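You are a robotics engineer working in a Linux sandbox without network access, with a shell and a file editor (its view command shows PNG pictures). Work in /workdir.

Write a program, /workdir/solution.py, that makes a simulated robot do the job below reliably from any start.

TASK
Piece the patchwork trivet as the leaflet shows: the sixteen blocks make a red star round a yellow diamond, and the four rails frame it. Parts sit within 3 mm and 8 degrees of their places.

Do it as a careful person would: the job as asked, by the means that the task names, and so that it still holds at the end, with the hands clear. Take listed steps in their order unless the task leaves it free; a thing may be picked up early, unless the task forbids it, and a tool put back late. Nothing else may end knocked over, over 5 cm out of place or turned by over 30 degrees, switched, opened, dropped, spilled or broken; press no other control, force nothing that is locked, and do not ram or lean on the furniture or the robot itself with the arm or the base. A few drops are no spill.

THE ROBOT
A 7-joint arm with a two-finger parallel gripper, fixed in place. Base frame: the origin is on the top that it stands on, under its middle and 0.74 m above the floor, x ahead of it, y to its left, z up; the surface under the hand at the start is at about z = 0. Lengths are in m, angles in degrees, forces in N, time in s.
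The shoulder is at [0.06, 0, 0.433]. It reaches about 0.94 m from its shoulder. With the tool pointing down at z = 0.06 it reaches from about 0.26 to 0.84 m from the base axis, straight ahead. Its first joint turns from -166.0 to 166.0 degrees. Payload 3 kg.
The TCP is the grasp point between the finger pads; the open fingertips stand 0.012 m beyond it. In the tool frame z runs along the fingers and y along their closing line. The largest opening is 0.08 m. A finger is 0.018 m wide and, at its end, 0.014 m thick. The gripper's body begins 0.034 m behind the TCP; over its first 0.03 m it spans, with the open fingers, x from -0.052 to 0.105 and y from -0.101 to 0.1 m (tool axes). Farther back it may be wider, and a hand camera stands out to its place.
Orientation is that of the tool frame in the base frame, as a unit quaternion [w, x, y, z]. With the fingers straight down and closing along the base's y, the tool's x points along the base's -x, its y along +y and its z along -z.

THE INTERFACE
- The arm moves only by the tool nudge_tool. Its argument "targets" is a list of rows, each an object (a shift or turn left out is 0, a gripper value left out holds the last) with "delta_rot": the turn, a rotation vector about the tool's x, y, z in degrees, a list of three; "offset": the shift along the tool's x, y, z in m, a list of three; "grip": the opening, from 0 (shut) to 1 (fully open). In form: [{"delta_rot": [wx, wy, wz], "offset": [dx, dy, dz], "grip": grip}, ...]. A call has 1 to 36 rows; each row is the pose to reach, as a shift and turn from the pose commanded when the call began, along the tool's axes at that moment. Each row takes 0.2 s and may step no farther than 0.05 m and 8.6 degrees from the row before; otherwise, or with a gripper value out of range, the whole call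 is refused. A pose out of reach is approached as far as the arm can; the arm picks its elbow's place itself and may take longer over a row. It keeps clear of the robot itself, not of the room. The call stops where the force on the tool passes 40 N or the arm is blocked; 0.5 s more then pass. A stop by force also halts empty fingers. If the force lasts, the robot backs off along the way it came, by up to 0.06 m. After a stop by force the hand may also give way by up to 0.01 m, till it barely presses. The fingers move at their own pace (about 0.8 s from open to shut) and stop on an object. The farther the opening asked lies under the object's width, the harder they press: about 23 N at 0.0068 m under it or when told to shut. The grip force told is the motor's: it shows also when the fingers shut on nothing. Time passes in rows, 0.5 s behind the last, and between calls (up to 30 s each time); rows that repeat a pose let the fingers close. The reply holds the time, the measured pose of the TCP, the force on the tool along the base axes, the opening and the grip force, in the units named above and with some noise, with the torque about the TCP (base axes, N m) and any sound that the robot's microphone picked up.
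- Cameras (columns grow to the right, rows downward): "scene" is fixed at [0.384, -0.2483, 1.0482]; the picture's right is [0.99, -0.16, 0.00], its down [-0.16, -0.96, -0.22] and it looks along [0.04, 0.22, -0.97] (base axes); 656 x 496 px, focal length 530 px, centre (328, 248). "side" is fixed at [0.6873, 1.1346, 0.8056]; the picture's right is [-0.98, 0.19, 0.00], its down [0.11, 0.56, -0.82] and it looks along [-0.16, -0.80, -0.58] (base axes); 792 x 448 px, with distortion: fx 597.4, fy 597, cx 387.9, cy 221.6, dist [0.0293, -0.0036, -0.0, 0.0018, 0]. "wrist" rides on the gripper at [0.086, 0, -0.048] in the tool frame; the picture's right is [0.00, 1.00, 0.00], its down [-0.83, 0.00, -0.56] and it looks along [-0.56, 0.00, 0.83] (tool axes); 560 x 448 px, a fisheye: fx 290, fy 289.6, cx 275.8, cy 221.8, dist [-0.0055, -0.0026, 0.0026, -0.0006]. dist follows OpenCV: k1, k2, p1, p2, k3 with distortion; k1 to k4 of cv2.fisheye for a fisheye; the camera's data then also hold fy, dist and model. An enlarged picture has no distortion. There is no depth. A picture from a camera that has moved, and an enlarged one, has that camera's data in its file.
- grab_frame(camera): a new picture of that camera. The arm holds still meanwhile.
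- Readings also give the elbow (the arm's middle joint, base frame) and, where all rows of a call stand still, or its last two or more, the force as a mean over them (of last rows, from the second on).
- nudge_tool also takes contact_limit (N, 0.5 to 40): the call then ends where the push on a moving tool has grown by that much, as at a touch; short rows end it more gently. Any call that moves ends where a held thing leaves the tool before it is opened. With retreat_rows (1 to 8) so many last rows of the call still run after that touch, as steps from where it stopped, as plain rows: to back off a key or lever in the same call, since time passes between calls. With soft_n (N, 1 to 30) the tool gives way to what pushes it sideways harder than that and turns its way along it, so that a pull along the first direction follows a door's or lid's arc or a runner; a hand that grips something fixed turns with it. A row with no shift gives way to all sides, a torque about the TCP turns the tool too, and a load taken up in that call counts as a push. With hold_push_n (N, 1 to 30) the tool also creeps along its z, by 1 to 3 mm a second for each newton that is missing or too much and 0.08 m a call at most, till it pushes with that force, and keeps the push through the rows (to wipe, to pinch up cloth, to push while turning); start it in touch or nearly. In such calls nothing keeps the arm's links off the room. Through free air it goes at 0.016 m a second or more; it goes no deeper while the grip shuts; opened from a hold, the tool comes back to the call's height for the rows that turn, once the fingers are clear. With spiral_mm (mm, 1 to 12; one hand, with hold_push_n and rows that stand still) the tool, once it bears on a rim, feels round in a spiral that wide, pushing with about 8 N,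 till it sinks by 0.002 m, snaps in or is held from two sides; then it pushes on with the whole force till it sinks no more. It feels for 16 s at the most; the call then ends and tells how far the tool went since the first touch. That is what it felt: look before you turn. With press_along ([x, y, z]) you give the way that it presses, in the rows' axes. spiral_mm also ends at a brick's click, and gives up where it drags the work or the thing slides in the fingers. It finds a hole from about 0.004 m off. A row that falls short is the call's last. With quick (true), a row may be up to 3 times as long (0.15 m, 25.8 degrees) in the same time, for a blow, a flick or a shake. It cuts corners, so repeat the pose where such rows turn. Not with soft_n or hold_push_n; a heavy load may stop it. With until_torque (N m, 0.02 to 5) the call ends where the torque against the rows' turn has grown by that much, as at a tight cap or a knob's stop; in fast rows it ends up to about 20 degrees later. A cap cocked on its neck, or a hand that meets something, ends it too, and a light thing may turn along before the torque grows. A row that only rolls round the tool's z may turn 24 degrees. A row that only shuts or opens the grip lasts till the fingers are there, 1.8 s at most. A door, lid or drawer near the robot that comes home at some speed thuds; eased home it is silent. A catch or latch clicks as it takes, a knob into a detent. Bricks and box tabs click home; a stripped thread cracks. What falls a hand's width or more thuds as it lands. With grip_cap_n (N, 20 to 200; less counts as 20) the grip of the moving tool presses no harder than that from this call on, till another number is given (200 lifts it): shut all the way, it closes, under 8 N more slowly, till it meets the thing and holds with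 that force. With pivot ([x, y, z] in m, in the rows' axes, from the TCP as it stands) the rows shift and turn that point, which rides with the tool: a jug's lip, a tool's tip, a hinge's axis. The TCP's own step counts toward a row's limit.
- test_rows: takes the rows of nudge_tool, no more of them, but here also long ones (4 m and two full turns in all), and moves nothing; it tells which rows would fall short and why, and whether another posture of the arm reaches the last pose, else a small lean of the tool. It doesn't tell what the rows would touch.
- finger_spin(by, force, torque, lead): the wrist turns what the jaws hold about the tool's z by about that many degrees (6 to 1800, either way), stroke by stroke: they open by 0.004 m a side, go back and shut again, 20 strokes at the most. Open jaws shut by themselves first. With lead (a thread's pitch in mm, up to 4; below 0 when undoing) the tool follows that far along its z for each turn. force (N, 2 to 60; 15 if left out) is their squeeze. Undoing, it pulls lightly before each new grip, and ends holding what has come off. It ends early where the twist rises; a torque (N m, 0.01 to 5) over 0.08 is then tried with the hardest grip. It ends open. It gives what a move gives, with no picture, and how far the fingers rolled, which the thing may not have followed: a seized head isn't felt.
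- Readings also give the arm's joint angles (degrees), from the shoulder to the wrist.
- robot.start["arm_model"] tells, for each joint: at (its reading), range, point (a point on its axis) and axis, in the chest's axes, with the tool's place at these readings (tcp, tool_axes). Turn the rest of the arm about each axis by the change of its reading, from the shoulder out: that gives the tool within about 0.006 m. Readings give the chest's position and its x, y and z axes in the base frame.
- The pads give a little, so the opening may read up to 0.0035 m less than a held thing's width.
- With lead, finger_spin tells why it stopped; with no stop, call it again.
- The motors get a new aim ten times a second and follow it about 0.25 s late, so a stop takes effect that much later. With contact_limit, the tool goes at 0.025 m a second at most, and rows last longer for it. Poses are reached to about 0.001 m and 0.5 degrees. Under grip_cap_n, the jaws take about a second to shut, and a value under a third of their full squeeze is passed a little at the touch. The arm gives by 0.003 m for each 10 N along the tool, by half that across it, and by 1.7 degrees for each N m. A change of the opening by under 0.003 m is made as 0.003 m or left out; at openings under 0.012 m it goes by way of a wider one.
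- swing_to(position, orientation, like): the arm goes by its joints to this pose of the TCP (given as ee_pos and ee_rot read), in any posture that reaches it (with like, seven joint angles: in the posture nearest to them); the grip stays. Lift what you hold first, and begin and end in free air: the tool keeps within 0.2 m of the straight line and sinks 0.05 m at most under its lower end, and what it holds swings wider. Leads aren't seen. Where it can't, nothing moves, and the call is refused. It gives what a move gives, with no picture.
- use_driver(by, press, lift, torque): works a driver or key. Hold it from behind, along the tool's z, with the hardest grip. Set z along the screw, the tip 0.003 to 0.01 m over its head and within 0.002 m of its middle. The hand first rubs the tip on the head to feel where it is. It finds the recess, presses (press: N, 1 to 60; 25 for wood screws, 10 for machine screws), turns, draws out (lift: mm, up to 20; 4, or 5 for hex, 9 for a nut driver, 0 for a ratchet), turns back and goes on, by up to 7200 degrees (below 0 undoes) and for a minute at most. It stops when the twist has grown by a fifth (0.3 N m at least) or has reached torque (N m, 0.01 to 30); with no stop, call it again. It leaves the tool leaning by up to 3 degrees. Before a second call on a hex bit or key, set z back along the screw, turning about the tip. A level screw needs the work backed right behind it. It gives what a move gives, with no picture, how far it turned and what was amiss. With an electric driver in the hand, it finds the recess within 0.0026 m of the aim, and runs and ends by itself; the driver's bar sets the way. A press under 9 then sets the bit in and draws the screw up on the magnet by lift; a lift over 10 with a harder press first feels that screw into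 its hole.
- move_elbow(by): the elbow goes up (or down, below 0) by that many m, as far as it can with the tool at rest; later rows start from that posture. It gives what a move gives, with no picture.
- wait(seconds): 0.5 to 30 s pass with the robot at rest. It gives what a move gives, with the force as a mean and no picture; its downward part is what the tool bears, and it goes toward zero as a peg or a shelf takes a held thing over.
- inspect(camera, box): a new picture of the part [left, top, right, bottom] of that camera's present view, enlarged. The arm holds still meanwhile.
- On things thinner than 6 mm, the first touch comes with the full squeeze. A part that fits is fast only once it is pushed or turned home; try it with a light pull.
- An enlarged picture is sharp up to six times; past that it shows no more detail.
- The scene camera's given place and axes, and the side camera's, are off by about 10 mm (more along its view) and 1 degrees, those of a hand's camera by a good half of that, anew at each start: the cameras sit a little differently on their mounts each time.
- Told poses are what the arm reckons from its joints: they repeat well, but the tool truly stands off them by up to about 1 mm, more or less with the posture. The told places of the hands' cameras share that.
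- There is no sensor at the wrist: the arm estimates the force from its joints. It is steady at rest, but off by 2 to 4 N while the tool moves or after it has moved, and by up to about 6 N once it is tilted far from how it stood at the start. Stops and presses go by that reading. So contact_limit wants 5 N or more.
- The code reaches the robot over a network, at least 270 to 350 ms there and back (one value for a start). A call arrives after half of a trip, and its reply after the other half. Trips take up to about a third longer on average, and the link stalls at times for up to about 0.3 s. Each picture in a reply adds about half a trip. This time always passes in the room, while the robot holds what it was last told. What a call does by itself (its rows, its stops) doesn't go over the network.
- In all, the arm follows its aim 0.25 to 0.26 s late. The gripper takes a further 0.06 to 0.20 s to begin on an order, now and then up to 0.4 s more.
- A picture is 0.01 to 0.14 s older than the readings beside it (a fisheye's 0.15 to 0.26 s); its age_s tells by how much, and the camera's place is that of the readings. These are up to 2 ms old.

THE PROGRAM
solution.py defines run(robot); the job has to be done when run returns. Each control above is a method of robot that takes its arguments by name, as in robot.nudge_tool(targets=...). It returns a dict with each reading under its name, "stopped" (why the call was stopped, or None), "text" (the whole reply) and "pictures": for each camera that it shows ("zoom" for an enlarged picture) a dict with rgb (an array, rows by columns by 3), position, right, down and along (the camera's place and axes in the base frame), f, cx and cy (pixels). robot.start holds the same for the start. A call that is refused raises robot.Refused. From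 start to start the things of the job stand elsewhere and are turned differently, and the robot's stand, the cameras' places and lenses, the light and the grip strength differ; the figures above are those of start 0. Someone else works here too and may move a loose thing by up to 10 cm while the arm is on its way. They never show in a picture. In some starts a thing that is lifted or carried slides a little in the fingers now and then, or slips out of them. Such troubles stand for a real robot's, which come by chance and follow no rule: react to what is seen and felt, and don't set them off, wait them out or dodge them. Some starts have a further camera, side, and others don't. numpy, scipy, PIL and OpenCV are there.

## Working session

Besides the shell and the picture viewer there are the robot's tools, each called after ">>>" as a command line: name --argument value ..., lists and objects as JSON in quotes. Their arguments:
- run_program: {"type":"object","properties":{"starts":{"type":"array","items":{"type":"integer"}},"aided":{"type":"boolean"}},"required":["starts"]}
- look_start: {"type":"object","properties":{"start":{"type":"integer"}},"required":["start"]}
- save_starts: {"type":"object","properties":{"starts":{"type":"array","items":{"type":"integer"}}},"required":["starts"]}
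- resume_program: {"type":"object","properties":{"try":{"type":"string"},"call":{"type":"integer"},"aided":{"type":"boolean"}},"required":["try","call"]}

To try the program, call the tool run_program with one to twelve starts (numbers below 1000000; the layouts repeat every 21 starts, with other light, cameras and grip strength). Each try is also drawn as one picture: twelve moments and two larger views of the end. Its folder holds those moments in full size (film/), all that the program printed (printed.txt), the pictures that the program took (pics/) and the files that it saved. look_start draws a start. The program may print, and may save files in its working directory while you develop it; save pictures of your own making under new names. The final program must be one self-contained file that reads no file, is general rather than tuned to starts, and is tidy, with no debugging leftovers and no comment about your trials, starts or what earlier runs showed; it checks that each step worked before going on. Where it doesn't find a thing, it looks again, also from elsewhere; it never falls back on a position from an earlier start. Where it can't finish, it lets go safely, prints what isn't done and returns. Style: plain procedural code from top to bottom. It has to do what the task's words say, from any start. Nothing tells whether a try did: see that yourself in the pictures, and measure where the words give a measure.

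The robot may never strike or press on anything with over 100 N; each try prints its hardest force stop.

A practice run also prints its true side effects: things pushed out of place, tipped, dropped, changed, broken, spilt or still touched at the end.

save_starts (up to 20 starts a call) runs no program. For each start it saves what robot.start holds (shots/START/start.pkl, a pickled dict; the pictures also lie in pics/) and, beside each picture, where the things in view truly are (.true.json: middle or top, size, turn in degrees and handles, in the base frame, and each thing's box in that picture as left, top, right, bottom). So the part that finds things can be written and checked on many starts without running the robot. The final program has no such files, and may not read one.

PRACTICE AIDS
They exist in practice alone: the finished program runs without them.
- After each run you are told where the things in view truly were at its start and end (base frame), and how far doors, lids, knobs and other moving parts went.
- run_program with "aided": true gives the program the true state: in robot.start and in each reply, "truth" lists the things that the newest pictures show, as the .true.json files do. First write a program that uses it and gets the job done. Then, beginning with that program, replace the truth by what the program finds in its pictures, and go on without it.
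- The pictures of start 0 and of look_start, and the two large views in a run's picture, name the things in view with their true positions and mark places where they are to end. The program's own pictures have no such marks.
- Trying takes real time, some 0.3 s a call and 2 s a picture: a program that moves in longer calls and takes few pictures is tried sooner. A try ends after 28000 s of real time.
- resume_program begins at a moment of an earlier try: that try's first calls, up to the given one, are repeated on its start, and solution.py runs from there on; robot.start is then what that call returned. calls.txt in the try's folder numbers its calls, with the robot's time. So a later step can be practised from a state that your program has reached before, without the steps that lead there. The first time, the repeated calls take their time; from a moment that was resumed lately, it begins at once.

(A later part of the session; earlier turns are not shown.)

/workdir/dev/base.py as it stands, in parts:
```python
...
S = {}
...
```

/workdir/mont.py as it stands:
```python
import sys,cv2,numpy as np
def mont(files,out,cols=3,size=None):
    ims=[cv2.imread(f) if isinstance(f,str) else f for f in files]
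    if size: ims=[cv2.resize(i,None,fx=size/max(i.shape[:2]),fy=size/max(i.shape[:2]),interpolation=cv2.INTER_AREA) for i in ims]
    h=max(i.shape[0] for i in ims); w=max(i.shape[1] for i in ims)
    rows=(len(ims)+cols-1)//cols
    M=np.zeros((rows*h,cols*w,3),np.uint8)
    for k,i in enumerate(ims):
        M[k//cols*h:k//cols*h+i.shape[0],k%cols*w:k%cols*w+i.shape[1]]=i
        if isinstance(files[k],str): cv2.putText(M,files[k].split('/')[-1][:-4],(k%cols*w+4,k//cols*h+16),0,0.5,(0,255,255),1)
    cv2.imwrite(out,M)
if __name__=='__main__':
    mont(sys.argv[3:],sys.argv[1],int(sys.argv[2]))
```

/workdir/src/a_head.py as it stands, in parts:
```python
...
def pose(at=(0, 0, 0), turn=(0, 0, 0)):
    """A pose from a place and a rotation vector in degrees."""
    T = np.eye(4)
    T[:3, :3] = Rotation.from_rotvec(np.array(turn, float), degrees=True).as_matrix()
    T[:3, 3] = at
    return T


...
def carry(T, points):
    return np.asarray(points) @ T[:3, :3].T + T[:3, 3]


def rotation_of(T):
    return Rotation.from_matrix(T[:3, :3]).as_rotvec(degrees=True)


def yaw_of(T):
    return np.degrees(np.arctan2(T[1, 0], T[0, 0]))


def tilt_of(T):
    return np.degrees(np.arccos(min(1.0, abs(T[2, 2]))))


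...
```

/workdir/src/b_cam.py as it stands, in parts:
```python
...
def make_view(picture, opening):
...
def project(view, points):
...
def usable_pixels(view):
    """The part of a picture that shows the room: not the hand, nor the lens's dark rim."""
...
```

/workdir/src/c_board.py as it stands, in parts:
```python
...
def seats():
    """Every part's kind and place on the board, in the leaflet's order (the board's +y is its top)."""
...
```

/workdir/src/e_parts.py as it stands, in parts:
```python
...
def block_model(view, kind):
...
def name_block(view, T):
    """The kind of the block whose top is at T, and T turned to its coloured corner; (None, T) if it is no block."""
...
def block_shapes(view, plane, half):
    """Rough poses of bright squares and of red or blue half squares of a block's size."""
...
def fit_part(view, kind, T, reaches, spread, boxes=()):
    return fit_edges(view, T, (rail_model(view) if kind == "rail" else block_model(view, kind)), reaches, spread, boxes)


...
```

```bash
cd /workdir; ls; wc -l src/* dev/*; cat src/a_head.py src/b_cam.py
```

```text
dev
mont.py
pics
runs
shots
solution.py
src
start0
tmp
   97 src/a_head.py
  180 src/b_cam.py
  114 src/c_board.py
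   43 src/d_map.py
   92 src/e_parts.py
   49 dev/base.py
   12 dev/e1.py
   51 dev/e2.py
   21 dev/e3.py
   17 dev/e4.py
   97 dev/fit1.py
   25 dev/t1.py
   45 dev/t2.py
   29 dev/t3.py
   17 dev/t4.py
   21 dev/t5.py
   22 dev/t6.py
  932 total
"""Piece the patchwork trivet: sixteen blocks row by row, then the four rails.

Everything is measured with the hand camera. Poses are 4x4 matrices in the base frame.
"""
import cv2
import numpy as np
from scipy import ndimage
from scipy.optimize import least_squares
from scipy.spatial.transform import Rotation

# The kit, in metres. A part's frame is at the middle of its top face, z up; the
# coloured corner of a block (red or blue) lies towards (+x, +y).
BOARD_HALF, BOARD_THICK = 0.1148, 0.010
PITCH = 0.046
BLOCK_HALF, BLOCK_THICK, PAINT_HALF = 0.0225, 0.014, 0.0217
RAIL_HALF, RAIL_THICK = (0.1035, 0.011), 0.018
RAIL_SEAT, HOLE_X, HOLE_RADIUS = (-0.0112, 0.1037), 0.075, 0.004
SHORT_PEG, TALL_PEG = (0.0042, 0.0062, 0.002), (0.0037, 0.0162, 0.0015)  # radius, height, chamfer

# The robot.
SHOULDER = np.array([0.06, 0.0, 0.433])
TIP, FULL_OPEN = 0.012, 0.08
CAMERA_AT, CAMERA_LEAN = (0.086, 0.0, -0.048), 34.2

S = {}  # what is known so far: the latest readings, the parts, the map


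# ---------------------------------------------------------------- geometry

def pose(at=(0, 0, 0), turn=(0, 0, 0)):
    """A pose from a place and a rotation vector in degrees."""
    T = np.eye(4)
    T[:3, :3] = Rotation.from_rotvec(np.array(turn, float), degrees=True).as_matrix()
    T[:3, 3] = at
    return T


def spin(degrees):
    return pose(turn=(0, 0, degrees))


def inverse(T):
    return np.linalg.inv(T)


def carry(T, points):
    return np.asarray(points) @ T[:3, :3].T + T[:3, 3]


def rotation_of(T):
    return Rotation.from_matrix(T[:3, :3]).as_rotvec(degrees=True)


def yaw_of(T):
    return np.degrees(np.arctan2(T[1, 0], T[0, 0]))


def tilt_of(T):
    return np.degrees(np.arccos(min(1.0, abs(T[2, 2]))))


def wrap(angle, period=360):
    return (angle + period / 2) % period - period / 2


def apart(A, B):
    """Level distance between two poses."""
    return np.linalg.norm(A[:2, 3] - B[:2, 3])


def azimuth(point):
    return np.degrees(np.arctan2(point[1] - SHOULDER[1], point[0] - SHOULDER[0]))


def hand_pose(at, yaw, lean=0.0):
    """Fingers down, the camera's side towards yaw, leaning about the closing line."""
    return pose(at, (0, 0, yaw)) @ pose(turn=(180, 0, 0)) @ pose(turn=(0, lean, 0))


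def polar(radius, angle, z):
    return SHOULDER[0] + radius * np.cos(np.radians(angle)), radius * np.sin(np.radians(angle)), z


def camera_on_hand():
    return pose(CAMERA_AT, (0, -CAMERA_LEAN, 0)) @ spin(90)


def half_size(kind):
    """Half length, half width and thickness of a part."""
    return (*RAIL_HALF, RAIL_THICK) if kind == "rail" else (BLOCK_HALF, BLOCK_HALF, BLOCK_THICK)


def box_of(kind, T):
    hx, hy, thick = half_size(kind)
    return T, np.array([-hx, -hy, -thick]), np.array([hx, hy, 0.0])


# ---------------------------------------------------------------- pictures

def make_view(picture, opening):
    told = np.eye(4)
    u, _, vt = np.linalg.svd(np.column_stack([picture[k] for k in ("right", "down", "along")]))
    told[:3, :3], told[:3, 3] = u @ vt, picture["position"]
    return {"rgb": np.ascontiguousarray(picture["rgb"]), "told": told, "opening": opening,
            "hand": told @ inverse(camera_on_hand()),
            "focal": np.array([picture["f"], picture.get("fy", picture["f"])]),
            "centre": np.array([picture["cx"], picture["cy"]]) - 0.5,
            "dist": picture["dist"] if picture.get("model") == "fisheye" else None}


def camera_of(view):
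    """Where the camera truly was: its told pose, corrected by the measured mounting."""
    return view["told"] @ S["mount"]


def project(view, points):
    c = carry(inverse(camera_of(view)), points)
    if view["dist"] is None:
        scale = 1 / np.maximum(c[..., 2], 1e-6)
    else:
        r = np.hypot(c[..., 0], c[..., 1]) + 1e-12
        t = np.arctan2(r, c[..., 2])
        k, t2 = view["dist"], np.minimum(t * t, 2.0)
        scale = t * (1 + t2 * (k[0] + t2 * (k[1] + t2 * (k[2] + t2 * k[3])))) / r
    return c[..., :2] * scale[..., None] * view["focal"] + view["centre"]


def finger_boxes(hand, opening):
    boxes = []
    for side in (-1, 1):
        for y0, y1, z0, z1 in ((0, 0.015, -0.009, TIP), (0.008, 0.024, -0.02, -0.004), (0.016, 0.034, -0.04, -0.014)):
            ys = sorted((side * (opening / 2 + y0), side * (opening / 2 + y1)))
            boxes.append((hand, np.array([-0.0095, ys[0], z0]), np.array([0.0095, ys[1], z1])))
    return boxes


def hidden(eye, points, boxes, margin):
    """Which points have one of the boxes between them and the eye."""
    out = np.zeros(points.shape[:-1], bool)
    for T, low, high in boxes:
        back = inverse(T)
        start = carry(back, eye)
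        way = carry(back, points) - start
        way[np.abs(way) < 1e-9] = 1e-9
        a, b = (low - margin - start) / way, (high + margin - start) / way
        enter, leave = np.minimum(a, b).max(-1), np.maximum(a, b).min(-1)
        out |= (enter < leave) & (enter < 1) & (leave > 0)
    return out


def usable_pixels(view):
    """The part of a picture that shows the room: not the hand, nor the lens's dark rim."""
    if "usable" not in view:
        rows, columns = view["rgb"].shape[:2]
        mask = np.zeros((rows, columns), np.uint8)
        mask[2:-2, 2:-2] = 1
        body = (view["hand"], np.array([-0.03, -0.1, -0.09]), np.array([0.03, 0.1, -0.033]))
        grid = np.stack(np.meshgrid([0, 1], np.linspace(0, 1, 9), [0, 1]), -1).reshape(-1, 3)
        for T, low, high in finger_boxes(view["hand"], view["opening"]) + [body]:
            margin = 0.001 if S.get("calibrated") else 0.007
            outline = project(view, carry(T, low - margin + grid * (high - low + 2 * margin)))
            cv2.fillConvexPoly(mask, cv2.convexHull(np.clip(outline, -2e4, 2e4).astype(np.int32)), 0)
        if view["dist"] is not None:
            v, u = np.ogrid[:rows, :columns]
            mask[np.hypot(u - view["centre"][0], v - view["centre"][1]) > 1.06 * view["focal"][0]] = 0
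        view["usable"] = mask
    return view["usable"]


def sample(image, uv, how=cv2.INTER_LINEAR):
    uv = np.asarray(uv, np.float32)
    return cv2.remap(image, uv.reshape(-1, uv.shape[-2], 2), None, how)


def plan_view(view, T, half, step):
    """The picture laid flat on the xy plane of T (columns along x, rows along y), and where it is valid."""
    n = int(round(half / step / 4))
    ticks = (np.arange(2 * n + 1) - n) * 4 * step
    x, y = np.meshgrid(ticks, ticks)
    coarse = project(view, carry(T, np.stack([x, y, 0 * x], -1))).astype(np.float32)
    fine = np.arange(8 * n + 1, dtype=np.float32) / 4
    uv = cv2.remap(np.clip(coarse, -1e4, 1e4), *np.meshgrid(fine, fine), cv2.INTER_LINEAR)
    shrink = step * view["focal"][0] / np.linalg.norm(camera_of(view)[:3, 3] - T[:3, 3])
    rgb = cv2.GaussianBlur(view["rgb"], (0, 0), shrink / 2) if shrink > 1.5 else view["rgb"]
    return sample(rgb, uv), sample(usable_pixels(view), uv, cv2.INTER_NEAREST) > 0


def plan_point(T, image, step, pixel):
    middle = (image.shape[0] - 1) / 2
    return carry(T, [(pixel[0] - middle) * step, (pixel[1] - middle) * step, 0.0])


def ratio(rgb, a, b):
    """How far channel a exceeds channel b, whatever the brightness."""
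    rgb = np.asarray(rgb, np.float32)
    return (rgb[..., a] - rgb[..., b]) / (rgb[..., a] + rgb[..., b] + 12)


def is_green(rgb):
    return (ratio(rgb, 1, 0) > 0.06) & (ratio(rgb, 1, 2) > -0.03)


# ---------------------------------------------------------------- fitting a model's edges to a picture

def segment(a, b, inward, count, trim=0.1):
    """Points along a straight edge, each with its direction and the way into the plain side."""
    t = np.linspace(trim, 1 - trim, count)[:, None]
    a, b = np.array(a, float), np.array(b, float)
    return np.stack(np.broadcast_arrays(a + t * (b - a), (b - a) / np.linalg.norm(b - a), np.array(inward, float)), 1)


def turned(edges, degrees):
    return edges @ spin(degrees)[:3, :3].T


def measure_edges(view, T, edges, feature, floor, reach, boxes):
    """Walk from the plain side across each edge and find the first clear change of colour."""
    points = carry(T, edges[:, 0])
    uv = project(view, points)
    along = project(view, points + 1e-4 * edges[:, 1] @ T[:3, :3].T) - uv
    inward = project(view, points + 1e-4 * edges[:, 2] @ T[:3, :3].T) - uv
    along /= np.linalg.norm(along, axis=1, keepdims=True) + 1e-12
    normal = along[:, ::-1] * (1, -1)
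    stretch = (normal * inward).sum(1) / 1e-4
    normal *= -np.sign(stretch)[:, None]
    span = np.clip(np.abs(stretch) * reach, 3.5, 45)
    t = np.arange(-np.ceil(span.max()) - 1, np.ceil(span.max()) + 1.1, 0.5)
    lines = uv[:, None] + normal[:, None] * t[:, None]
    inside = np.abs(t) <= span[:, None]
    profile = sum(sample(feature, lines + along[:, None] * k).reshape(len(uv), len(t), -1) for k in (-2, -1, 0, 1, 2)) / 5
    slope = ndimage.gaussian_filter1d(profile, 1.5, axis=1, order=1) * 2
    slope = (np.linalg.norm(slope, axis=2) if slope.shape[2] > 1 else -slope[..., 0]) * inside
    peaks = (slope >= np.roll(slope, 1, 1)) & (slope > np.roll(slope, -1, 1))
    peaks &= slope > np.maximum(floor, 0.35 * slope.max(1, keepdims=True))
    k = np.clip(peaks.argmax(1), 1, len(t) - 2)
    a, b, c = (slope[np.arange(len(uv)), k + d] for d in (-1, 0, 1))
    offset = t[k] + 0.25 * (a - c) / np.minimum(a - 2 * b + c, -1e-9)
    seen = (sample(usable_pixels(view), lines, cv2.INTER_NEAREST) > 0) | ~inside
    seen = seen.all(1) & ~hidden(camera_of(view)[:3, 3], points, boxes, 0.0007)
    return seen, peaks.any(1), uv + normal * offset[:, None], normal


def fit_edges(view, T, model, reaches, spread, boxes=()):
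    """Refine pose T so that the model's edges meet the picture's.

    model(T) lists (edges, feature image, weakest slope); spread is how far T may be off
    (x, y, z, then turns). Returns the pose, the share of the visible edge points that fit,
    and the uncertainty that is left.
    """
    first, spread, change = T, np.array(spread, float), np.zeros(6)
    share, doubt = 0.0, spread
    for reach in reaches:
        groups = [(e[:, 0], *measure_edges(view, T, e, f, floor, reach, boxes)) for e, f, floor in model(T)]
        points, seen, found, goal, normal = (np.concatenate(column) for column in zip(*groups))
        use = seen & found
        if use.sum() < 12:
            return first, 0.0, spread
        points, goal, normal = points[use], goal[use], normal[use]
        pixel = np.median(np.linalg.norm(carry(T, points) - camera_of(view)[:3, 3], axis=1)) / view["focal"][0]
        tolerance = max(0.5, 0.00008 / pixel)

        def misfit(x):
            moved = first @ pose(x[:3] * spread[:3], x[3:] * spread[3:])
            return ((project(view, carry(moved, points)) - goal) * normal).sum(1)

        for softness in np.geomspace(max(tolerance, reach / pixel / 2), tolerance, 5):
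            error = misfit(change)
            slopes = np.column_stack([misfit(change + 1e-3 * d) - error for d in np.eye(6)]) / 1e-3
            weight = 1 / (1 + (error / softness) ** 2) ** 2 / softness ** 2
            stiffness = slopes.T @ (slopes * weight[:, None]) + np.eye(6)
            change = change - np.linalg.solve(stiffness, slopes.T @ (weight * error) + change)
        T = first @ pose(change[:3] * spread[:3], change[3:] * spread[3:])
        share = (np.abs(misfit(change)) < 2.5 * tolerance).sum() / seen.sum()
        doubt = np.sqrt(np.diag(np.linalg.inv(stiffness))) * spread
    return T, share, doubt
```

```bash
cd /workdir; cat src/c_board.py src/d_map.py src/e_parts.py
```

```text
# ---------------------------------------------------------------- the board

def seats():
    """Every part's kind and place on the board, in the leaflet's order (the board's +y is its top)."""
    out = []
    for y in (1.5, 0.5, -0.5, -1.5):
        for x in (-1.5, -0.5, 0.5, 1.5):
            rim_x, rim_y = abs(x) > 1, abs(y) > 1
            kind = "cream" if rim_x and rim_y else "red" if rim_x or rim_y else "blue"
            corner = np.sign(x) * (-1 if rim_x else 1), np.sign(y) * (-1 if rim_y else 1)
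            turn = np.degrees(np.arctan2(corner[1], corner[0])) - 45
            out.append({"kind": kind, "at": pose((x * PITCH, y * PITCH, BLOCK_THICK), (0, 0, turn)), "filled": False})
    for side in range(4):
        out.append({"kind": "rail", "at": spin(90 * side) @ pose((*RAIL_SEAT, RAIL_THICK)), "filled": False})
    return out


def free_pegs():
    pegs = []
    for seat in S["seats"]:
        if seat["filled"]:
            continue
        if seat["kind"] == "rail":
            pegs += [(carry(seat["at"], (x, 0, 0))[:2], TALL_PEG) for x in (-HOLE_X, HOLE_X)]
        else:
            pegs.append((seat["at"][:2, 3], SHORT_PEG))
    return pegs


def peg_outline(eye, at, radius, height, chamfer):
    """Points of a peg's outline as seen from the eye, all in the board's frame."""
    angles = np.linspace(0, 2 * np.pi, 36, endpoint=False)
    ring = np.column_stack([np.cos(angles), np.sin(angles), 0 * angles])
    points = np.vstack([ring * r + (*at, z) for r, z in ((radius, 0), (radius, height - chamfer), (radius - chamfer, height))])
    sight = np.array([*at, height / 2]) - eye
    sight /= np.linalg.norm(sight)
    across = np.cross(sight, (0.001, 0, 1))
    across /= np.linalg.norm(across)
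    outward = ring[::3] @ np.array([across, np.cross(sight, across), sight])
    rays = (points - eye) / ((points - eye) @ sight)[:, None]
    return np.stack([points[(rays @ outward.T).argmax(0)], np.cross(sight, outward), outward], 1)


def board_model(view):
    green = cv2.GaussianBlur(ratio(view["rgb"], 1, 0), (0, 0), 0.6)

    def model(T):
        eye = carry(inverse(T), camera_of(view)[:3, 3])
        edges = [peg_outline(eye, at, *size) for at, size in free_pegs()]
        for side in range(0, 360, 90):
            if turned(eye, -side)[1] < BOARD_HALF - 0.005:
                top = segment((-BOARD_HALF, BOARD_HALF, -0.0004), (BOARD_HALF, BOARD_HALF, -0.0004), (0, -1, 0), 24, 0.04)
                edges.append(turned(top, side))
        return [(np.concatenate(edges), green, 0.012)]
    return model


def seated_boxes(T):
    return [box_of(seat["kind"], T @ seat["at"]) for seat in S["seats"] if seat["filled"]]


def board_pattern(step):
    """What the board should now look like from above: green, red and blue, and a rim that is not green."""
    n = int(0.135 / step)
    x, y = np.meshgrid(*[np.arange(-n, n + 1) * step] * 2)
    pattern = np.zeros((*x.shape, 3), np.float32)
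    pattern[..., 0] = np.where(np.maximum(abs(x), abs(y)) < BOARD_HALF, 1, -1)
    for seat in S["seats"]:
        if seat["filled"]:
            local = carry(inverse(seat["at"]), np.stack([x, y, 0 * x], -1))
            hx, hy, _ = half_size(seat["kind"])
            covered = (abs(local[..., 0]) < hx) & (abs(local[..., 1]) < hy)
            pattern[covered] = -0.5
            if seat["kind"] in ("red", "blue"):
                pattern[covered & (local[..., 0] + local[..., 1] > 0), 1 if seat["kind"] == "red" else 2] = 1
    return pattern


def spot_board(view, near, half, yaws):
    """Rough pose of the board within half of near, and how well it matches (1 is perfect)."""
    step, plane = 0.004, pose((near[0], near[1], S["level"]))
    rgb, valid = plan_view(view, plane, half + 0.17, step)
    colours = np.dstack([is_green(rgb), ratio(rgb, 0, 1) > 0.33, ratio(rgb, 2, 1) > 0.15]) * valid[..., None]
    pattern = np.pad(board_pattern(step), ((8, 8), (8, 8), (0, 0)))
    middle, best = (len(pattern) - 1) / 2, (-np.inf, None)
    for yaw in yaws:
        rotated = cv2.warpAffine(pattern, cv2.getRotationMatrix2D((middle, middle), -yaw, 1), pattern.shape[:2])
        _, score, _, pixel = cv2.minMaxLoc(cv2.matchTemplate(colours.astype(np.float32), rotated, cv2.TM_CCORR))
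        if score > best[0]:
            best = score, pose(plan_point(plane, rgb, step, np.add(pixel, middle)), (0, 0, yaw))
    return best[1], best[0] / pattern.clip(0).sum()


def fit_board(view, T, reaches, spread, boxes=()):
    return fit_edges(view, T, board_model(view), reaches, spread, seated_boxes(T) + list(boxes))


def solve_mount(views, boards):
    """The camera's mounting for which all views agree on one level board at the known height."""
    corners = np.array([(x, y, 0) for x in (-0.08, 0.08) for y in (-0.08, 0.08)])
    in_camera = [carry(inverse(camera_of(v)) @ T, corners) for v, T in zip(views, boards)]

    def unpack(x):
        return pose(x[:3], x[3:6]), pose((x[6], x[7], S["level"]), (0, 0, x[8]))

    def misfit(x):
        mount, board = unpack(x)
        gaps = [carry(v["told"] @ mount, c) - carry(board, corners) for v, c in zip(views, in_camera)]
        return np.concatenate([np.ravel(gaps) / 0.0005, x[:3] / 0.01, x[3:6] / 0.6])

    result = least_squares(misfit, [0, 0, 0, 0, 0, 0, *boards[0][:2, 3], yaw_of(boards[0])], loss="soft_l1", x_scale="jac")
    return (*unpack(result.x), 0.0005 * np.sqrt(np.mean(result.fun[:-6] ** 2)))


# ---------------------------------------------------------------- a height map of what stands about

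MAP_HALF, MAP_STEP = 1.2, 0.005


def stereo_points(first, second):
    """Points on what two neighbouring views both show."""
    a, b = camera_of(first)[:3, 3], camera_of(second)[:3, 3]
    base, step = np.linalg.norm(b - a), 0.0018
    along = (b - a) / base
    up = np.array([0, 0, 1]) - along[2] * along
    up /= np.linalg.norm(up)
    plane = np.eye(4)
    plane[:3, :3], plane[:3, 3] = np.column_stack([along, np.cross(up, along), up]), (a + b) / 2 - up * a[2]
    (left, valid_left), (right, valid_right) = (plan_view(v, plane, 0.56, step) for v in (first, second))
    matcher = cv2.StereoSGBM_create(-16, 112, 7, P1=1200, P2=9000, disp12MaxDiff=1, preFilterCap=31,
                                    uniquenessRatio=12, speckleWindowSize=250, speckleRange=1)
    shift = matcher.compute(left, right) / 16.0
    row, column = np.nonzero((shift > -15) & (cv2.erode(valid_left.astype(np.uint8), np.ones((9, 9))) > 0))
    shift = shift[row, column]
    keep = cv2.erode(valid_right.astype(np.uint8), np.ones((9, 9)))[row, np.clip(column - shift, 0, len(left) - 1).astype(int)] > 0
    middle = (len(left) - 1) / 2
    ground = carry(plane, np.column_stack([column - middle, row - middle, 0 * row]) * step)
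    return (ground + (a - ground) * (shift * step / (shift * step + base))[:, None])[keep]


def map_cell(points):
    cell = ((points[..., :2] + MAP_HALF) / MAP_STEP).astype(int)
    return tuple(np.moveaxis(np.clip(cell, 0, int(2 * MAP_HALF / MAP_STEP) - 1), -1, 0))


def height_map(views):
    """Per cell, the greatest height that several pairs of views agree on."""
    size = int(2 * MAP_HALF / MAP_STEP)
    layers = []
    for first, second in zip(views, views[1:]):
        points = stereo_points(first, second)
        layer = np.full((size, size), -1.0, np.float32)
        np.maximum.at(layer, map_cell(points), points[:, 2])
        layers.append(ndimage.median_filter(layer, 3))
    return np.sort(layers, axis=0)[-2]


# ---------------------------------------------------------------- blocks and rails in pictures

def block_model(view, kind):
    colour = view["rgb"].astype(np.float32) * np.float32([0.6, 0.8, 1.2])
    a = PAINT_HALF
    sides = np.concatenate([turned(segment((-a, a, 0), (a, a, 0), (0, -1, 0), 14, 0.15), side) for side in range(0, 360, 90)])
    if kind in ("red", "blue"):
        sides = np.concatenate([sides, segment((-a, a, 0), (a, -a, 0), (0.707, 0.707, 0), 14, 0.15)])
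    return lambda T: [(sides, colour, 2.5)]


def colour_at(view, T, points):
    uv = project(view, carry(T, points))[None]
    seen = sample(usable_pixels(view), uv, cv2.INTER_NEAREST)[0] > 0
    return np.median(sample(view["rgb"], uv)[0][seen], axis=0) if seen.sum() > len(points) / 3 else None


def name_block(view, T):
    """The kind of the block whose top is at T, and T turned to its coloured corner; (None, T) if it is no block."""
    patch = np.array([(x, y, 0) for y in (0.01, 0.014, 0.018) for x in np.linspace(0.005 - y, y - 0.005, 5)])
    quarters = [colour_at(view, T @ spin(90 * k), patch) for k in range(4)]
    if any(q is None for q in quarters):
        return None, T
    quarters = np.array(quarters, float)
    red, warm = ratio(quarters, 0, 1), ratio(quarters, 1, 2)
    for k in range(4):
        own, other = [k, k - 1], [k - 2, k - 3]
        if red[own].min() > red[other].max() + 0.08 and red[other].max() < 0.09 and warm[own].max() < 0.15 \
                and quarters[other, 1].min() > 1.2 * quarters[own, 1].max():
            return "red", T @ spin(90 * k)
        if warm[own].max() < -0.05 and red[own].max() < 0 and warm[other].min() > warm[own].max() + 0.2 and red[other].min() > 0:
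            return "blue", T @ spin(90 * k)
    ring = np.array([(0.034 * np.cos(a), 0.034 * np.sin(a), 0) for a in np.linspace(0, 2 * np.pi, 24)])
    around = colour_at(view, T, ring)
    plain = np.ptp(red) < 0.05 and np.ptp(warm) < 0.08 and quarters[:, 1].min() > 0.65 * quarters[:, 1].max()
    if plain and -0.04 < red.mean() < 0.09 and -0.05 < warm.mean() < 0.2 and around is not None \
            and quarters[:, 1].mean() > 0.9 * around[1]:
        return "cream", T
    return None, T


def block_shapes(view, plane, half):
    """Rough poses of bright squares and of red or blue half squares of a block's size."""
    step = 0.001
    rgb, valid = plan_view(view, plane, half, step)
    rgb = cv2.GaussianBlur(rgb, (0, 0), 0.8)
    area = (2 * PAINT_HALF / step) ** 2
    layers = ((ratio(rgb, 0, 1), np.arange(0.12, 0.55, 0.06), 3), (ratio(rgb, 2, 0), np.arange(0.04, 0.45, 0.07), 3),
              (rgb.min(2), np.geomspace(55, 245, 14), 4))
    found = []
    for layer, levels, corners in layers:
        for level in levels:
            mask = cv2.morphologyEx(((layer > level) & valid).astype(np.uint8), cv2.MORPH_OPEN, np.ones((3, 3), np.uint8))
            for outline in cv2.findContours(mask, cv2.RETR_LIST, cv2.CHAIN_APPROX_SIMPLE)[0]:
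                size = cv2.contourArea(outline)
                if not 0.55 < size / area * (2 if corners == 3 else 1) < 1.5:
                    continue
                if corners == 4:
                    centre, sides, turn = cv2.minAreaRect(outline)
                    fill = size / (sides[0] * sides[1]) if min(sides) > 0.72 * max(sides) else 0
                else:
                    hull, tips = cv2.minEnclosingTriangle(outline.astype(np.float32))
                    tips = tips.reshape(3, 2)
                    lengths = np.linalg.norm(np.roll(tips, 1, 0) - np.roll(tips, 2, 0), axis=1)
                    a, b = np.delete(tips, lengths.argmax(), 0)
                    centre, turn = (a + b) / 2, np.degrees(np.arctan2(*(a - b)[::-1])) + 45
                    fill = size / hull if 1.15 < lengths.max() / lengths.min() < 1.8 else 0
                if fill > 0.8:
                    found.append((fill, pose(plan_point(plane, rgb, step, centre), (0, 0, turn + yaw_of(plane)))))
    shapes = []
    for _, T in sorted(found, key=lambda item: -item[0]):
        if all(apart(T, other) > 0.012 for other in shapes):
            shapes.append(T)
    return shapes


def fit_part(view, kind, T, reaches, spread, boxes=()):
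    return fit_edges(view, T, (rail_model(view) if kind == "rail" else block_model(view, kind)), reaches, spread, boxes)


def find_blocks(view, near, half):
    """The blocks that a picture shows within half of near."""
    parts = []
    for T in block_shapes(view, pose((near[0], near[1], S["level"] + 0.01)), half):
        kind, T = name_block(view, T)
        if kind:
            T, share, doubt = fit_part(view, kind, T, (0.005, 0.003, 0.0015), (0.01, 0.01, 0.01, 10, 10, 10))
            if share > 0.6 and name_block(view, T)[0] == kind and -0.012 < T[2, 3] - S["level"] < 0.05:
                parts.append({"kind": kind, "at": T, "doubt": np.linalg.norm(doubt[:3]) / share ** 2})
    return parts
```

```bash
cd /workdir; cat dev/base.py dev/e4.py dev/t6.py; ls runs
```

```text
import numpy as np, cv2, pickle, time
from scipy.spatial.transform import Rotation as Rot
np.set_printoptions(precision=4, suppress=True, linewidth=160)
S = {}
def note(r):
    if 'ee_pos' in r:
        q = r['ee_rot']
        S['p'] = np.array(r['ee_pos'], float)
        S['R'] = Rot.from_quat([q[1], q[2], q[3], q[0]]).as_matrix()
        S['r'] = r
    return r
def down(yaw, tilt=0.0):
    """camera side (tool x) points along yaw; tilt about tool y"""
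    a = np.radians(yaw)
    x = np.array([np.cos(a), np.sin(a), 0]); z = np.array([0, 0, -1.0])
    return np.column_stack([x, np.cross(z, x), z]) @ Rot.from_rotvec([0, np.radians(tilt), 0]).as_matrix()
def go(robot, p, R=None, grip=None, step=0.04, hold=1, **kw):
    p0, R0 = S['p'], S['R']
    R = R0 if R is None else R
    d = R0.T @ (np.array(p) - p0); w = np.degrees(Rot.from_matrix(R0.T @ R).as_rotvec())
    n = int(max(1, np.ceil(np.linalg.norm(d) / step), np.ceil(np.linalg.norm(w) / 8)))
    rows = [{'offset': list(d * k / n), 'delta_rot': list(w * k / n)} for k in range(1, n + 1)]
    rows += [dict(rows[-1]) for _ in range(hold)]
    if grip is not None: rows[0]['grip'] = grip
    return note(robot.nudge_tool(targets=rows, **kw))
LOG = []
def shot(robot, cam='wrist', box=None, tag=''):
    r = robot.grab_frame(camera=cam) if box is None else robot.inspect(camera=cam, box=[int(b) for b in box])
    pic = r['pictures'][cam if box is None else 'zoom']
    LOG.append(dict(pic=pic, p=S['p'], R=S['R'], tag=tag, cam=cam, box=box, r={k: v for k, v in S['r'].items() if k != 'pictures'}))
    return pic
def dump():
    pickle.dump(LOG, open('log.pkl', 'wb'))
def rep(tag=''):
    r = S['r']
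    print(tag, r['clock'], r['stopped'], r['ee_pos'], r['ee_rot'], 'F', r['ft_force'], 'w', r['grip_width'], r['grasp_force'], 'q', r['joint angles'], r.get('sound', ''))
def project(pic, P):
    P = np.atleast_2d(P) - pic['position']
    c = P @ np.array([pic['right'], pic['down'], pic['along']]).T
    if pic.get('model') == 'fisheye':
        r = np.hypot(c[:, 0], c[:, 1]) + 1e-12; t = np.arctan2(r, c[:, 2]); k = pic['dist']
        s = t * (1 + k[0] * t**2 + k[1] * t**4 + k[2] * t**6 + k[3] * t**8) / r
    else: s = 1 / c[:, 2]
    return np.column_stack([pic['f'] * c[:, 0] * s + pic['cx'], pic.get('fy', pic['f']) * c[:, 1] * s + pic['cy']])
CAM = np.array([0.086, 0, -0.048]); ALONG = np.array([-0.5611, 0, 0.8278])
def aim(robot, target, yaw, tilt, dist):
    R = down(yaw, tilt)
    p = np.array(target) - R @ (CAM + ALONG * dist)
    go(robot, p, R); rep('aim %s' % p)
def polar(r,az,z): return np.array([0.06+r*np.cos(np.radians(az)),r*np.sin(np.radians(az)),z])
def test(robot,p,R):
    p0,R0=S['p'],S['R']
    rows=[{'offset':list(R0.T@(np.array(q)-p0)),'delta_rot':list(np.degrees(Rot.from_matrix(R0.T@R).as_rotvec()))} for q in (np.array(p)+[0.05,0,0.05],p)]
    return robot.test_rows(targets=rows)['text']
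def run(robot):
    note(robot.start)
    f=open('out.txt','w')
    for yaw in (180,0,90):
        go(robot,[.45,0,.25],down(180 if yaw else 270)); go(robot,[.4,0,.15],down(yaw)); rep()
        for x in (.28,.24,.20,.17,.14):
            for t in ((0,-25) if yaw==180 else (0,25) if yaw==0 else (0,)):
                print(yaw,x,t,test(robot,[x,0,.03],down(yaw,t)),file=f)
    go(robot,[.6,0.3,.2],down(200))
    for r in (.76,.78,.80,.83,.86):
        for t in (0,15,30):
            print('far',r,t,test(robot,polar(r,20,.03),down(200,-t)),file=f)
import pickle,time,sys,json,glob
sys.path.insert(0,'/workdir')
from mont import mont
src=''.join(open(f'/workdir/src/{n}.py').read() for n in ['a_head','b_cam','c_board','d_map','e_parts']); exec(src)
np.set_printoptions(precision=1,suppress=True,linewidth=200)
def truth(st):
    return [t for t in json.load(open(f'shots/{st}/pics/000_scene.true.json'))['things'] if 'block' in t['name']]
for st in (7,20,14,4):
    L=pickle.load(open(f'runs/007_start{st}/log.pkl','rb'))
    m,b=pickle.load(open(f'tmp/cal{st}.pkl','rb'))
    S.clear(); S.update(mount=m,level=0.010,seats=seats(),calibrated=True)
    sw=[make_view(l['pic'],0.08) for l in L if l['tag']=='sweep']
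    t=time.time(); F=[p for v in sw for p in find_blocks(v,v['told'][:3,3],0.5)]; print(st,time.time()-t,len(F))
    used=set()
    for x in truth(st):
        c=np.array(x['centre'])+[0,0,.007]
        k=[i for i,p in enumerate(F) if np.linalg.norm(p['at'][:2,3]-c[:2])<0.02]; used|=set(k)
        if not k: print('MISS',x); continue
        p=F[min(k,key=lambda i:F[i]['doubt'])]
        bad=[F[i]['kind'] for i in k if F[i]['kind']!=x['name'].split()[0]]
        print('  ',x['name'][:5],len(k),bad,(p['at'][:3,3]-c)*1000,round(wrap(yaw_of(p['at'])-x['yaw'])),round(tilt_of(p['at'])),x['tilt'],round(p['doubt']*1000,1)) if st in(7,14) or bad or len(k)<3 else 0
    print('  other',[(F[i]['kind'],(F[i]['at'][:3,3]*1000).round()) for i in range(len(F)) if i not in used])
003_start0
004_start16
005_start0
006_start0
007_start14
007_start20
007_start4
007_start7
008_start0
```

View /workdir/start0/pics/000_scene.png

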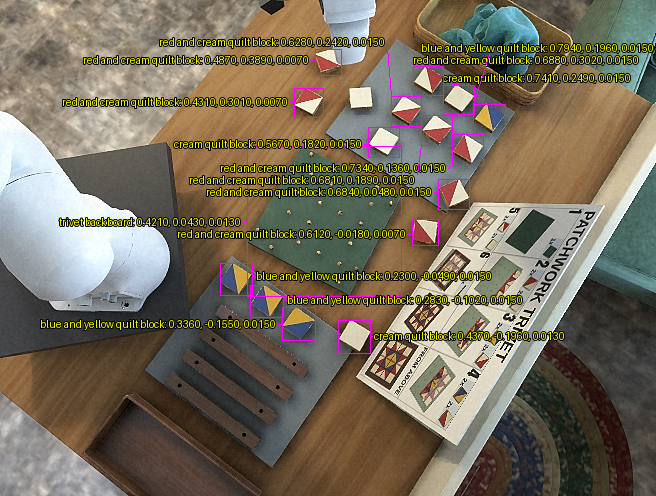

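```bash
cd /workdir; cat dev/e2.py; cat dev/e3.py; python - <<'E'
import pickle
L=pickle.load(open('runs/006_start0/log.pkl','rb'))
for i,l in enumerate(L): print(i,l['tag'],l['cam'],l['box'],l['p'],l['r']['grip_width'])
s=pickle.load(open('shots/0/start.pkl','rb'))
print(s.keys()); print(s['arm_model'])
E
```

```text
def corrected(pic,he):
    A=np.array([pic['right'],pic['down'],pic['along']]).T
    v=dict(pic); v['position']=pic['position']+A@he[:3]; B=A@Rot.from_rotvec(he[3:6]).as_matrix()
    v['right'],v['down'],v['along']=B.T
    return v
HE=np.array([0.62,4.97,-3.82,.95,-.97,1.3])/1000
def zoom(robot,P,half,tag=''):
    R=S['R']; pic=dict(robot.start['pictures']['wrist'])
    A=R@np.array([[0,1,0],[-.8278,0,-.5611],[-.5611,0,.8278]]).T
    pic['position']=S['p']+R@CAM; pic['right'],pic['down'],pic['along']=A.T
    u,v=project(corrected(pic,HE),P)[0]
    return shot(robot,box=[max(0,u-half),max(0,v-half),min(560,u+half),min(448,v+half)],tag=tag)
def grip(robot,w):
    note(robot.nudge_tool(targets=[{'grip':w/0.08}])); rep('grip')
def run(robot):
    note(robot.start)
    a=np.radians(52.38); B=lambda x,y,z: np.array([.4204+x*np.cos(a)-y*np.sin(a),.0423+x*np.sin(a)+y*np.cos(a),z])
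    # pegs from the side
    go(robot,B(0,0.02,.12),down(142.4)); rep()
    grip(robot,0)
    shot(robot,box=[216,290,336,410])
    for xy in [(0,0),(0.0,0.14)]:
        go(robot,B(*xy,.04)); rep()
        zoom(robot,B(-.023,.023,.012),40)
        note(robot.wait(seconds=0.5)); print(S['r']['mean force'])
        go(robot,B(*xy,.005),contact_limit=6,step=0.003); rep('touch')
        note(robot.wait(seconds=0.5)); print(S['r']['mean force'],S['p'])
        for k in range(3):
            note(robot.nudge_tool(targets=[{'offset':[0,0,0.001 if k<1 else -0.002]}]*3)); print(S['r']['mean force'],S['p'])
        if xy[1]==0:
            zoom(robot,B(-.023,.023,.012),40); zoom(robot,B(.064,.104,.015),40)
        else:
            go(robot,B(*xy,.04)); go(robot,B(-.0,.16,.04),down(232.4));go(robot,B(-.0,.16,.02))
            zoom(robot,B(-.086,.104,.015),40); zoom(robot,B(.064,.104,.015),40)
        go(robot,S['p']+[0,0,.04])
    # block
    P=np.array([.431,.301,.007])
    go(robot,P+[0,0,.07],down(141),grip=1); rep()
    zoom(robot,P,70,'block')
    go(robot,P+[0,0,.015]); rep()
    zoom(robot,P,90,'block2')
    grip(robot,0)
    go(robot,P+[0,0,.07]); rep()
    shot(robot,box=[186,250,366,420],tag='held')
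    go(robot,[.5,.35,.2]); 
    R=down(270,0)@Rot.from_rotvec([0,-np.radians(100),0]).as_matrix()
    print(R)
    go(robot,[.5,.4,.3],R); rep()
    u,v=project(robot.start['pictures']['side'],S['p'])[0]
    shot(robot,'side',box=[u-45,v-35,u+45,v+35])
    dump()
def polar(r,az,z): return np.array([0.06+r*np.cos(np.radians(az)),r*np.sin(np.radians(az)),z])
def run(robot):
    note(robot.start)
    b=[t for t in robot.start['truth'] if 'board' in t['name']][0]['centre']
    az0=np.degrees(np.arctan2(b[1],b[0]-0.06))
    az=np.degrees(np.arctan2(S['p'][1],S['p'][0]-0.06))
    go(robot,polar(.47,az,.36),down(az+225,10))
    for a in np.linspace(az,az0+60,4)[1:]:
        go(robot,polar(.47,a,.36),down(a+270,25))
    for a in az0+np.arange(60,-71,-10):
        go(robot,polar(.47,a,.36),down(a+270,25)); rep()
        shot(robot,tag='sweep')
    for a in az0+np.arange(-45,1,45):
        go(robot,polar(.45,a,.3),down(a+225,10))
    b[2]=0.011
    for yaw,tilt,dist in[(180,0,.24),(100,0,.24),(270,0,.24),(350,0,.24)]:
        if yaw==270: aim(robot,b,az0+180,0,.24)
        aim(robot,b,az0+yaw,tilt,dist)
        shot(robot,tag='calw')
        shot(robot,box=[276-140, 222-132, 276+140, 222+92],tag='cal')
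    dump()
0  wrist [216, 290, 336, 410] [0.4042 0.0547 0.1195] 0.0
1  wrist [np.float64(170.0402121234224), np.float64(193.88449535569669), np.float64(250.0402121234224), np.float64(273.8844953556967)] [0.4206 0.0423 0.0403] 0.0
2  wrist [np.float64(163.01125927040076), np.float64(220.23477023479597), np.float64(243.01125927040076), np.float64(300.234770234796)] [0.4204 0.0421 0.0261] 0.0
3  wrist [np.float64(478.41188390033403), 0, np.float64(558.411883900334), np.float64(59.76989323935754)] [0.4204 0.0421 0.0261] 0.0
4  wrist [np.float64(202.5419413614852), np.float64(350.3937123422987), np.float64(282.5419413614852), np.float64(430.3937123422987)] [0.3095 0.1281 0.0406] 0.0
5  wrist [np.float64(3.155709810217189), np.float64(37.169338950662194), np.float64(83.15570981021719), np.float64(117.1693389506622)] [0.2944 0.1404 0.0202] 0.0
6  wrist [np.float64(132.08212487826435), np.float64(347.2025862311075), np.float64(212.08212487826435), np.float64(427.2025862311075)] [0.2944 0.1404 0.0202] 0.0
7 block wrist [np.float64(203.66411868834024), np.float64(152.4701772998842), np.float64(343.66411868834024), np.float64(292.4701772998842)] [0.4311 0.3019 0.0773] 0.0799
8 block2 wrist [np.float64(186.01639226413783), np.float64(215.32499740868434), np.float64(366.01639226413783), np.float64(395.32499740868434)] [0.4309 0.3004 0.0218] 0.0799
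9 held wrist [186, 250, 366, 420] [0.4302 0.3009 0.0774] 0.0439
10  side [np.float64(371.3068267066981), np.float64(172.38422871529542), np.float64(461.3068267066981), np.float64(242.38422871529542)] [0.5008 0.4005 0.3   ] 0.0439
dict_keys(['stopped', 'text', 'clock', 'ee_pos', 'ee_rot', 'ft_force', 'moment', 'grip_width', 'grasp_force', 'joint angles', 'elbow', 'chest position', 'chest axes', 'pictures', 'arm_model'])
{'at': [28.87, -3.13, 2.01, 137.3, 0.11, 45.9, 30.76], 'range': [[-164.0, 164.0], [-99.0, 99.0], [-164.0, 164.0], [6.0, 174.0], [-164.0, 164.0], [-33.0, 179.0], [-209.0, 119.0]], 'point': [[0.06, 0.0, 0.0], [0.06, 0.0, 0.0], [0.0449, -0.0083, 0.3156], [0.1156, 0.034, 0.3201], [0.4015, 0.2045, 0.1117], [0.4015, 0.2045, 0.1117], [0.477, 0.2494, 0.0046]], 'axis': [[0.0, 0.0, 1.0], [-0.4828, 0.8758, 0.0], [-0.0478, -0.0264, 0.9985], [-0.5132, 0.8583, -0.0019], [0.6163, 0.367, -0.6968], [-0.5121, 0.8589, -0.0006], [-0.0008, -0.0011, -1.0]], 'slides': [False, False, False, False, False, False, False], 'tcp': [0.4769, 0.2493, -0.0954], 'tool_axes': [[-1.0, -0.0007, 0.0008], [-0.0007, 1.0, -0.0011], [-0.0008, -0.0011, -1.0]]}
```

```bash
cd /workdir; cat > dev/t7.py <<'E'
import pickle,time,sys,json,glob
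sys.path.insert(0,'/workdir')
from mont import mont
src=''.join(open(f'/workdir/src/{n}.py').read() for n in ['a_head','b_cam','c_board','d_map','e_parts']); exec(src)
np.set_printoptions(precision=2,suppress=True,linewidth=200)
L=pickle.load(open('runs/006_start0/log.pkl','rb'))
m,b=pickle.load(open('tmp/cal0.pkl','rb'))
print(m[:3,3]*1000,rotation_of(m))
S.update(mount=m,level=0.010,seats=seats(),calibrated=True)
ims=[]
for i in (7,8,9):
    l=L[i]; v=make_view(l['pic'],l['r']['grip_width'])
    z=0.014 if i<9 else l['p'][2]-0.0078
    sh=block_shapes(v,pose((.431,.301,z)),0.05)
    print(len(sh))
    if sh: k,T=name_block(v,sh[0])
    else: T=T.copy(); T[2,3]=z
    T,share,doubt=fit_part(v,k,T,(0.004,0.002,0.001),(0.01,0.01,0.01,10,10,10))
    print(k,T[:3,3]*1000,yaw_of(T),tilt_of(T),share,doubt*[1000,1000,1000,1,1,1], v['hand'][:3,3]*1000,l['p']*1000)
    im=v['rgb'].copy()
    e=block_model(v,k)(T)[0][0]
    for u in project(v,carry(T,e[:,0])): cv2.circle(im,(int(round(u[0])),int(round(u[1]))),1,(0,255,0),-1)
    im[usable_pixels(v)==0]//=2
    ims.append(im)
cv2.imwrite('tmp/a.png',np.hstack(ims)[...,::-1])
E
python dev/t7.py
```

```text
[ 1.4   4.65 -2.51] [ 0.18 -0.3   0.46]
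1
red [429.95 299.6   14.07] 50.419693909838315 0.1658684837408287 1.0 [0.02 0.06 0.08 0.09 0.2  0.09] [431.9  300.7   77.09] [431.1 301.9  77.3]
1
red [430.19 299.58  14.31] 50.400361937973514 0.18002294824926157 1.0 [0.02 0.05 0.04 0.05 0.12 0.08] [432.1 299.4  22. ] [430.9 300.4  21.8]
1
red [429.99 300.87  69.41] 51.079345162246476 0.1980047265787302 1.0 [0.04 0.16 0.13 0.1  0.26 0.24] [431.26 299.8   77.17] [430.2 300.9  77.4]
```

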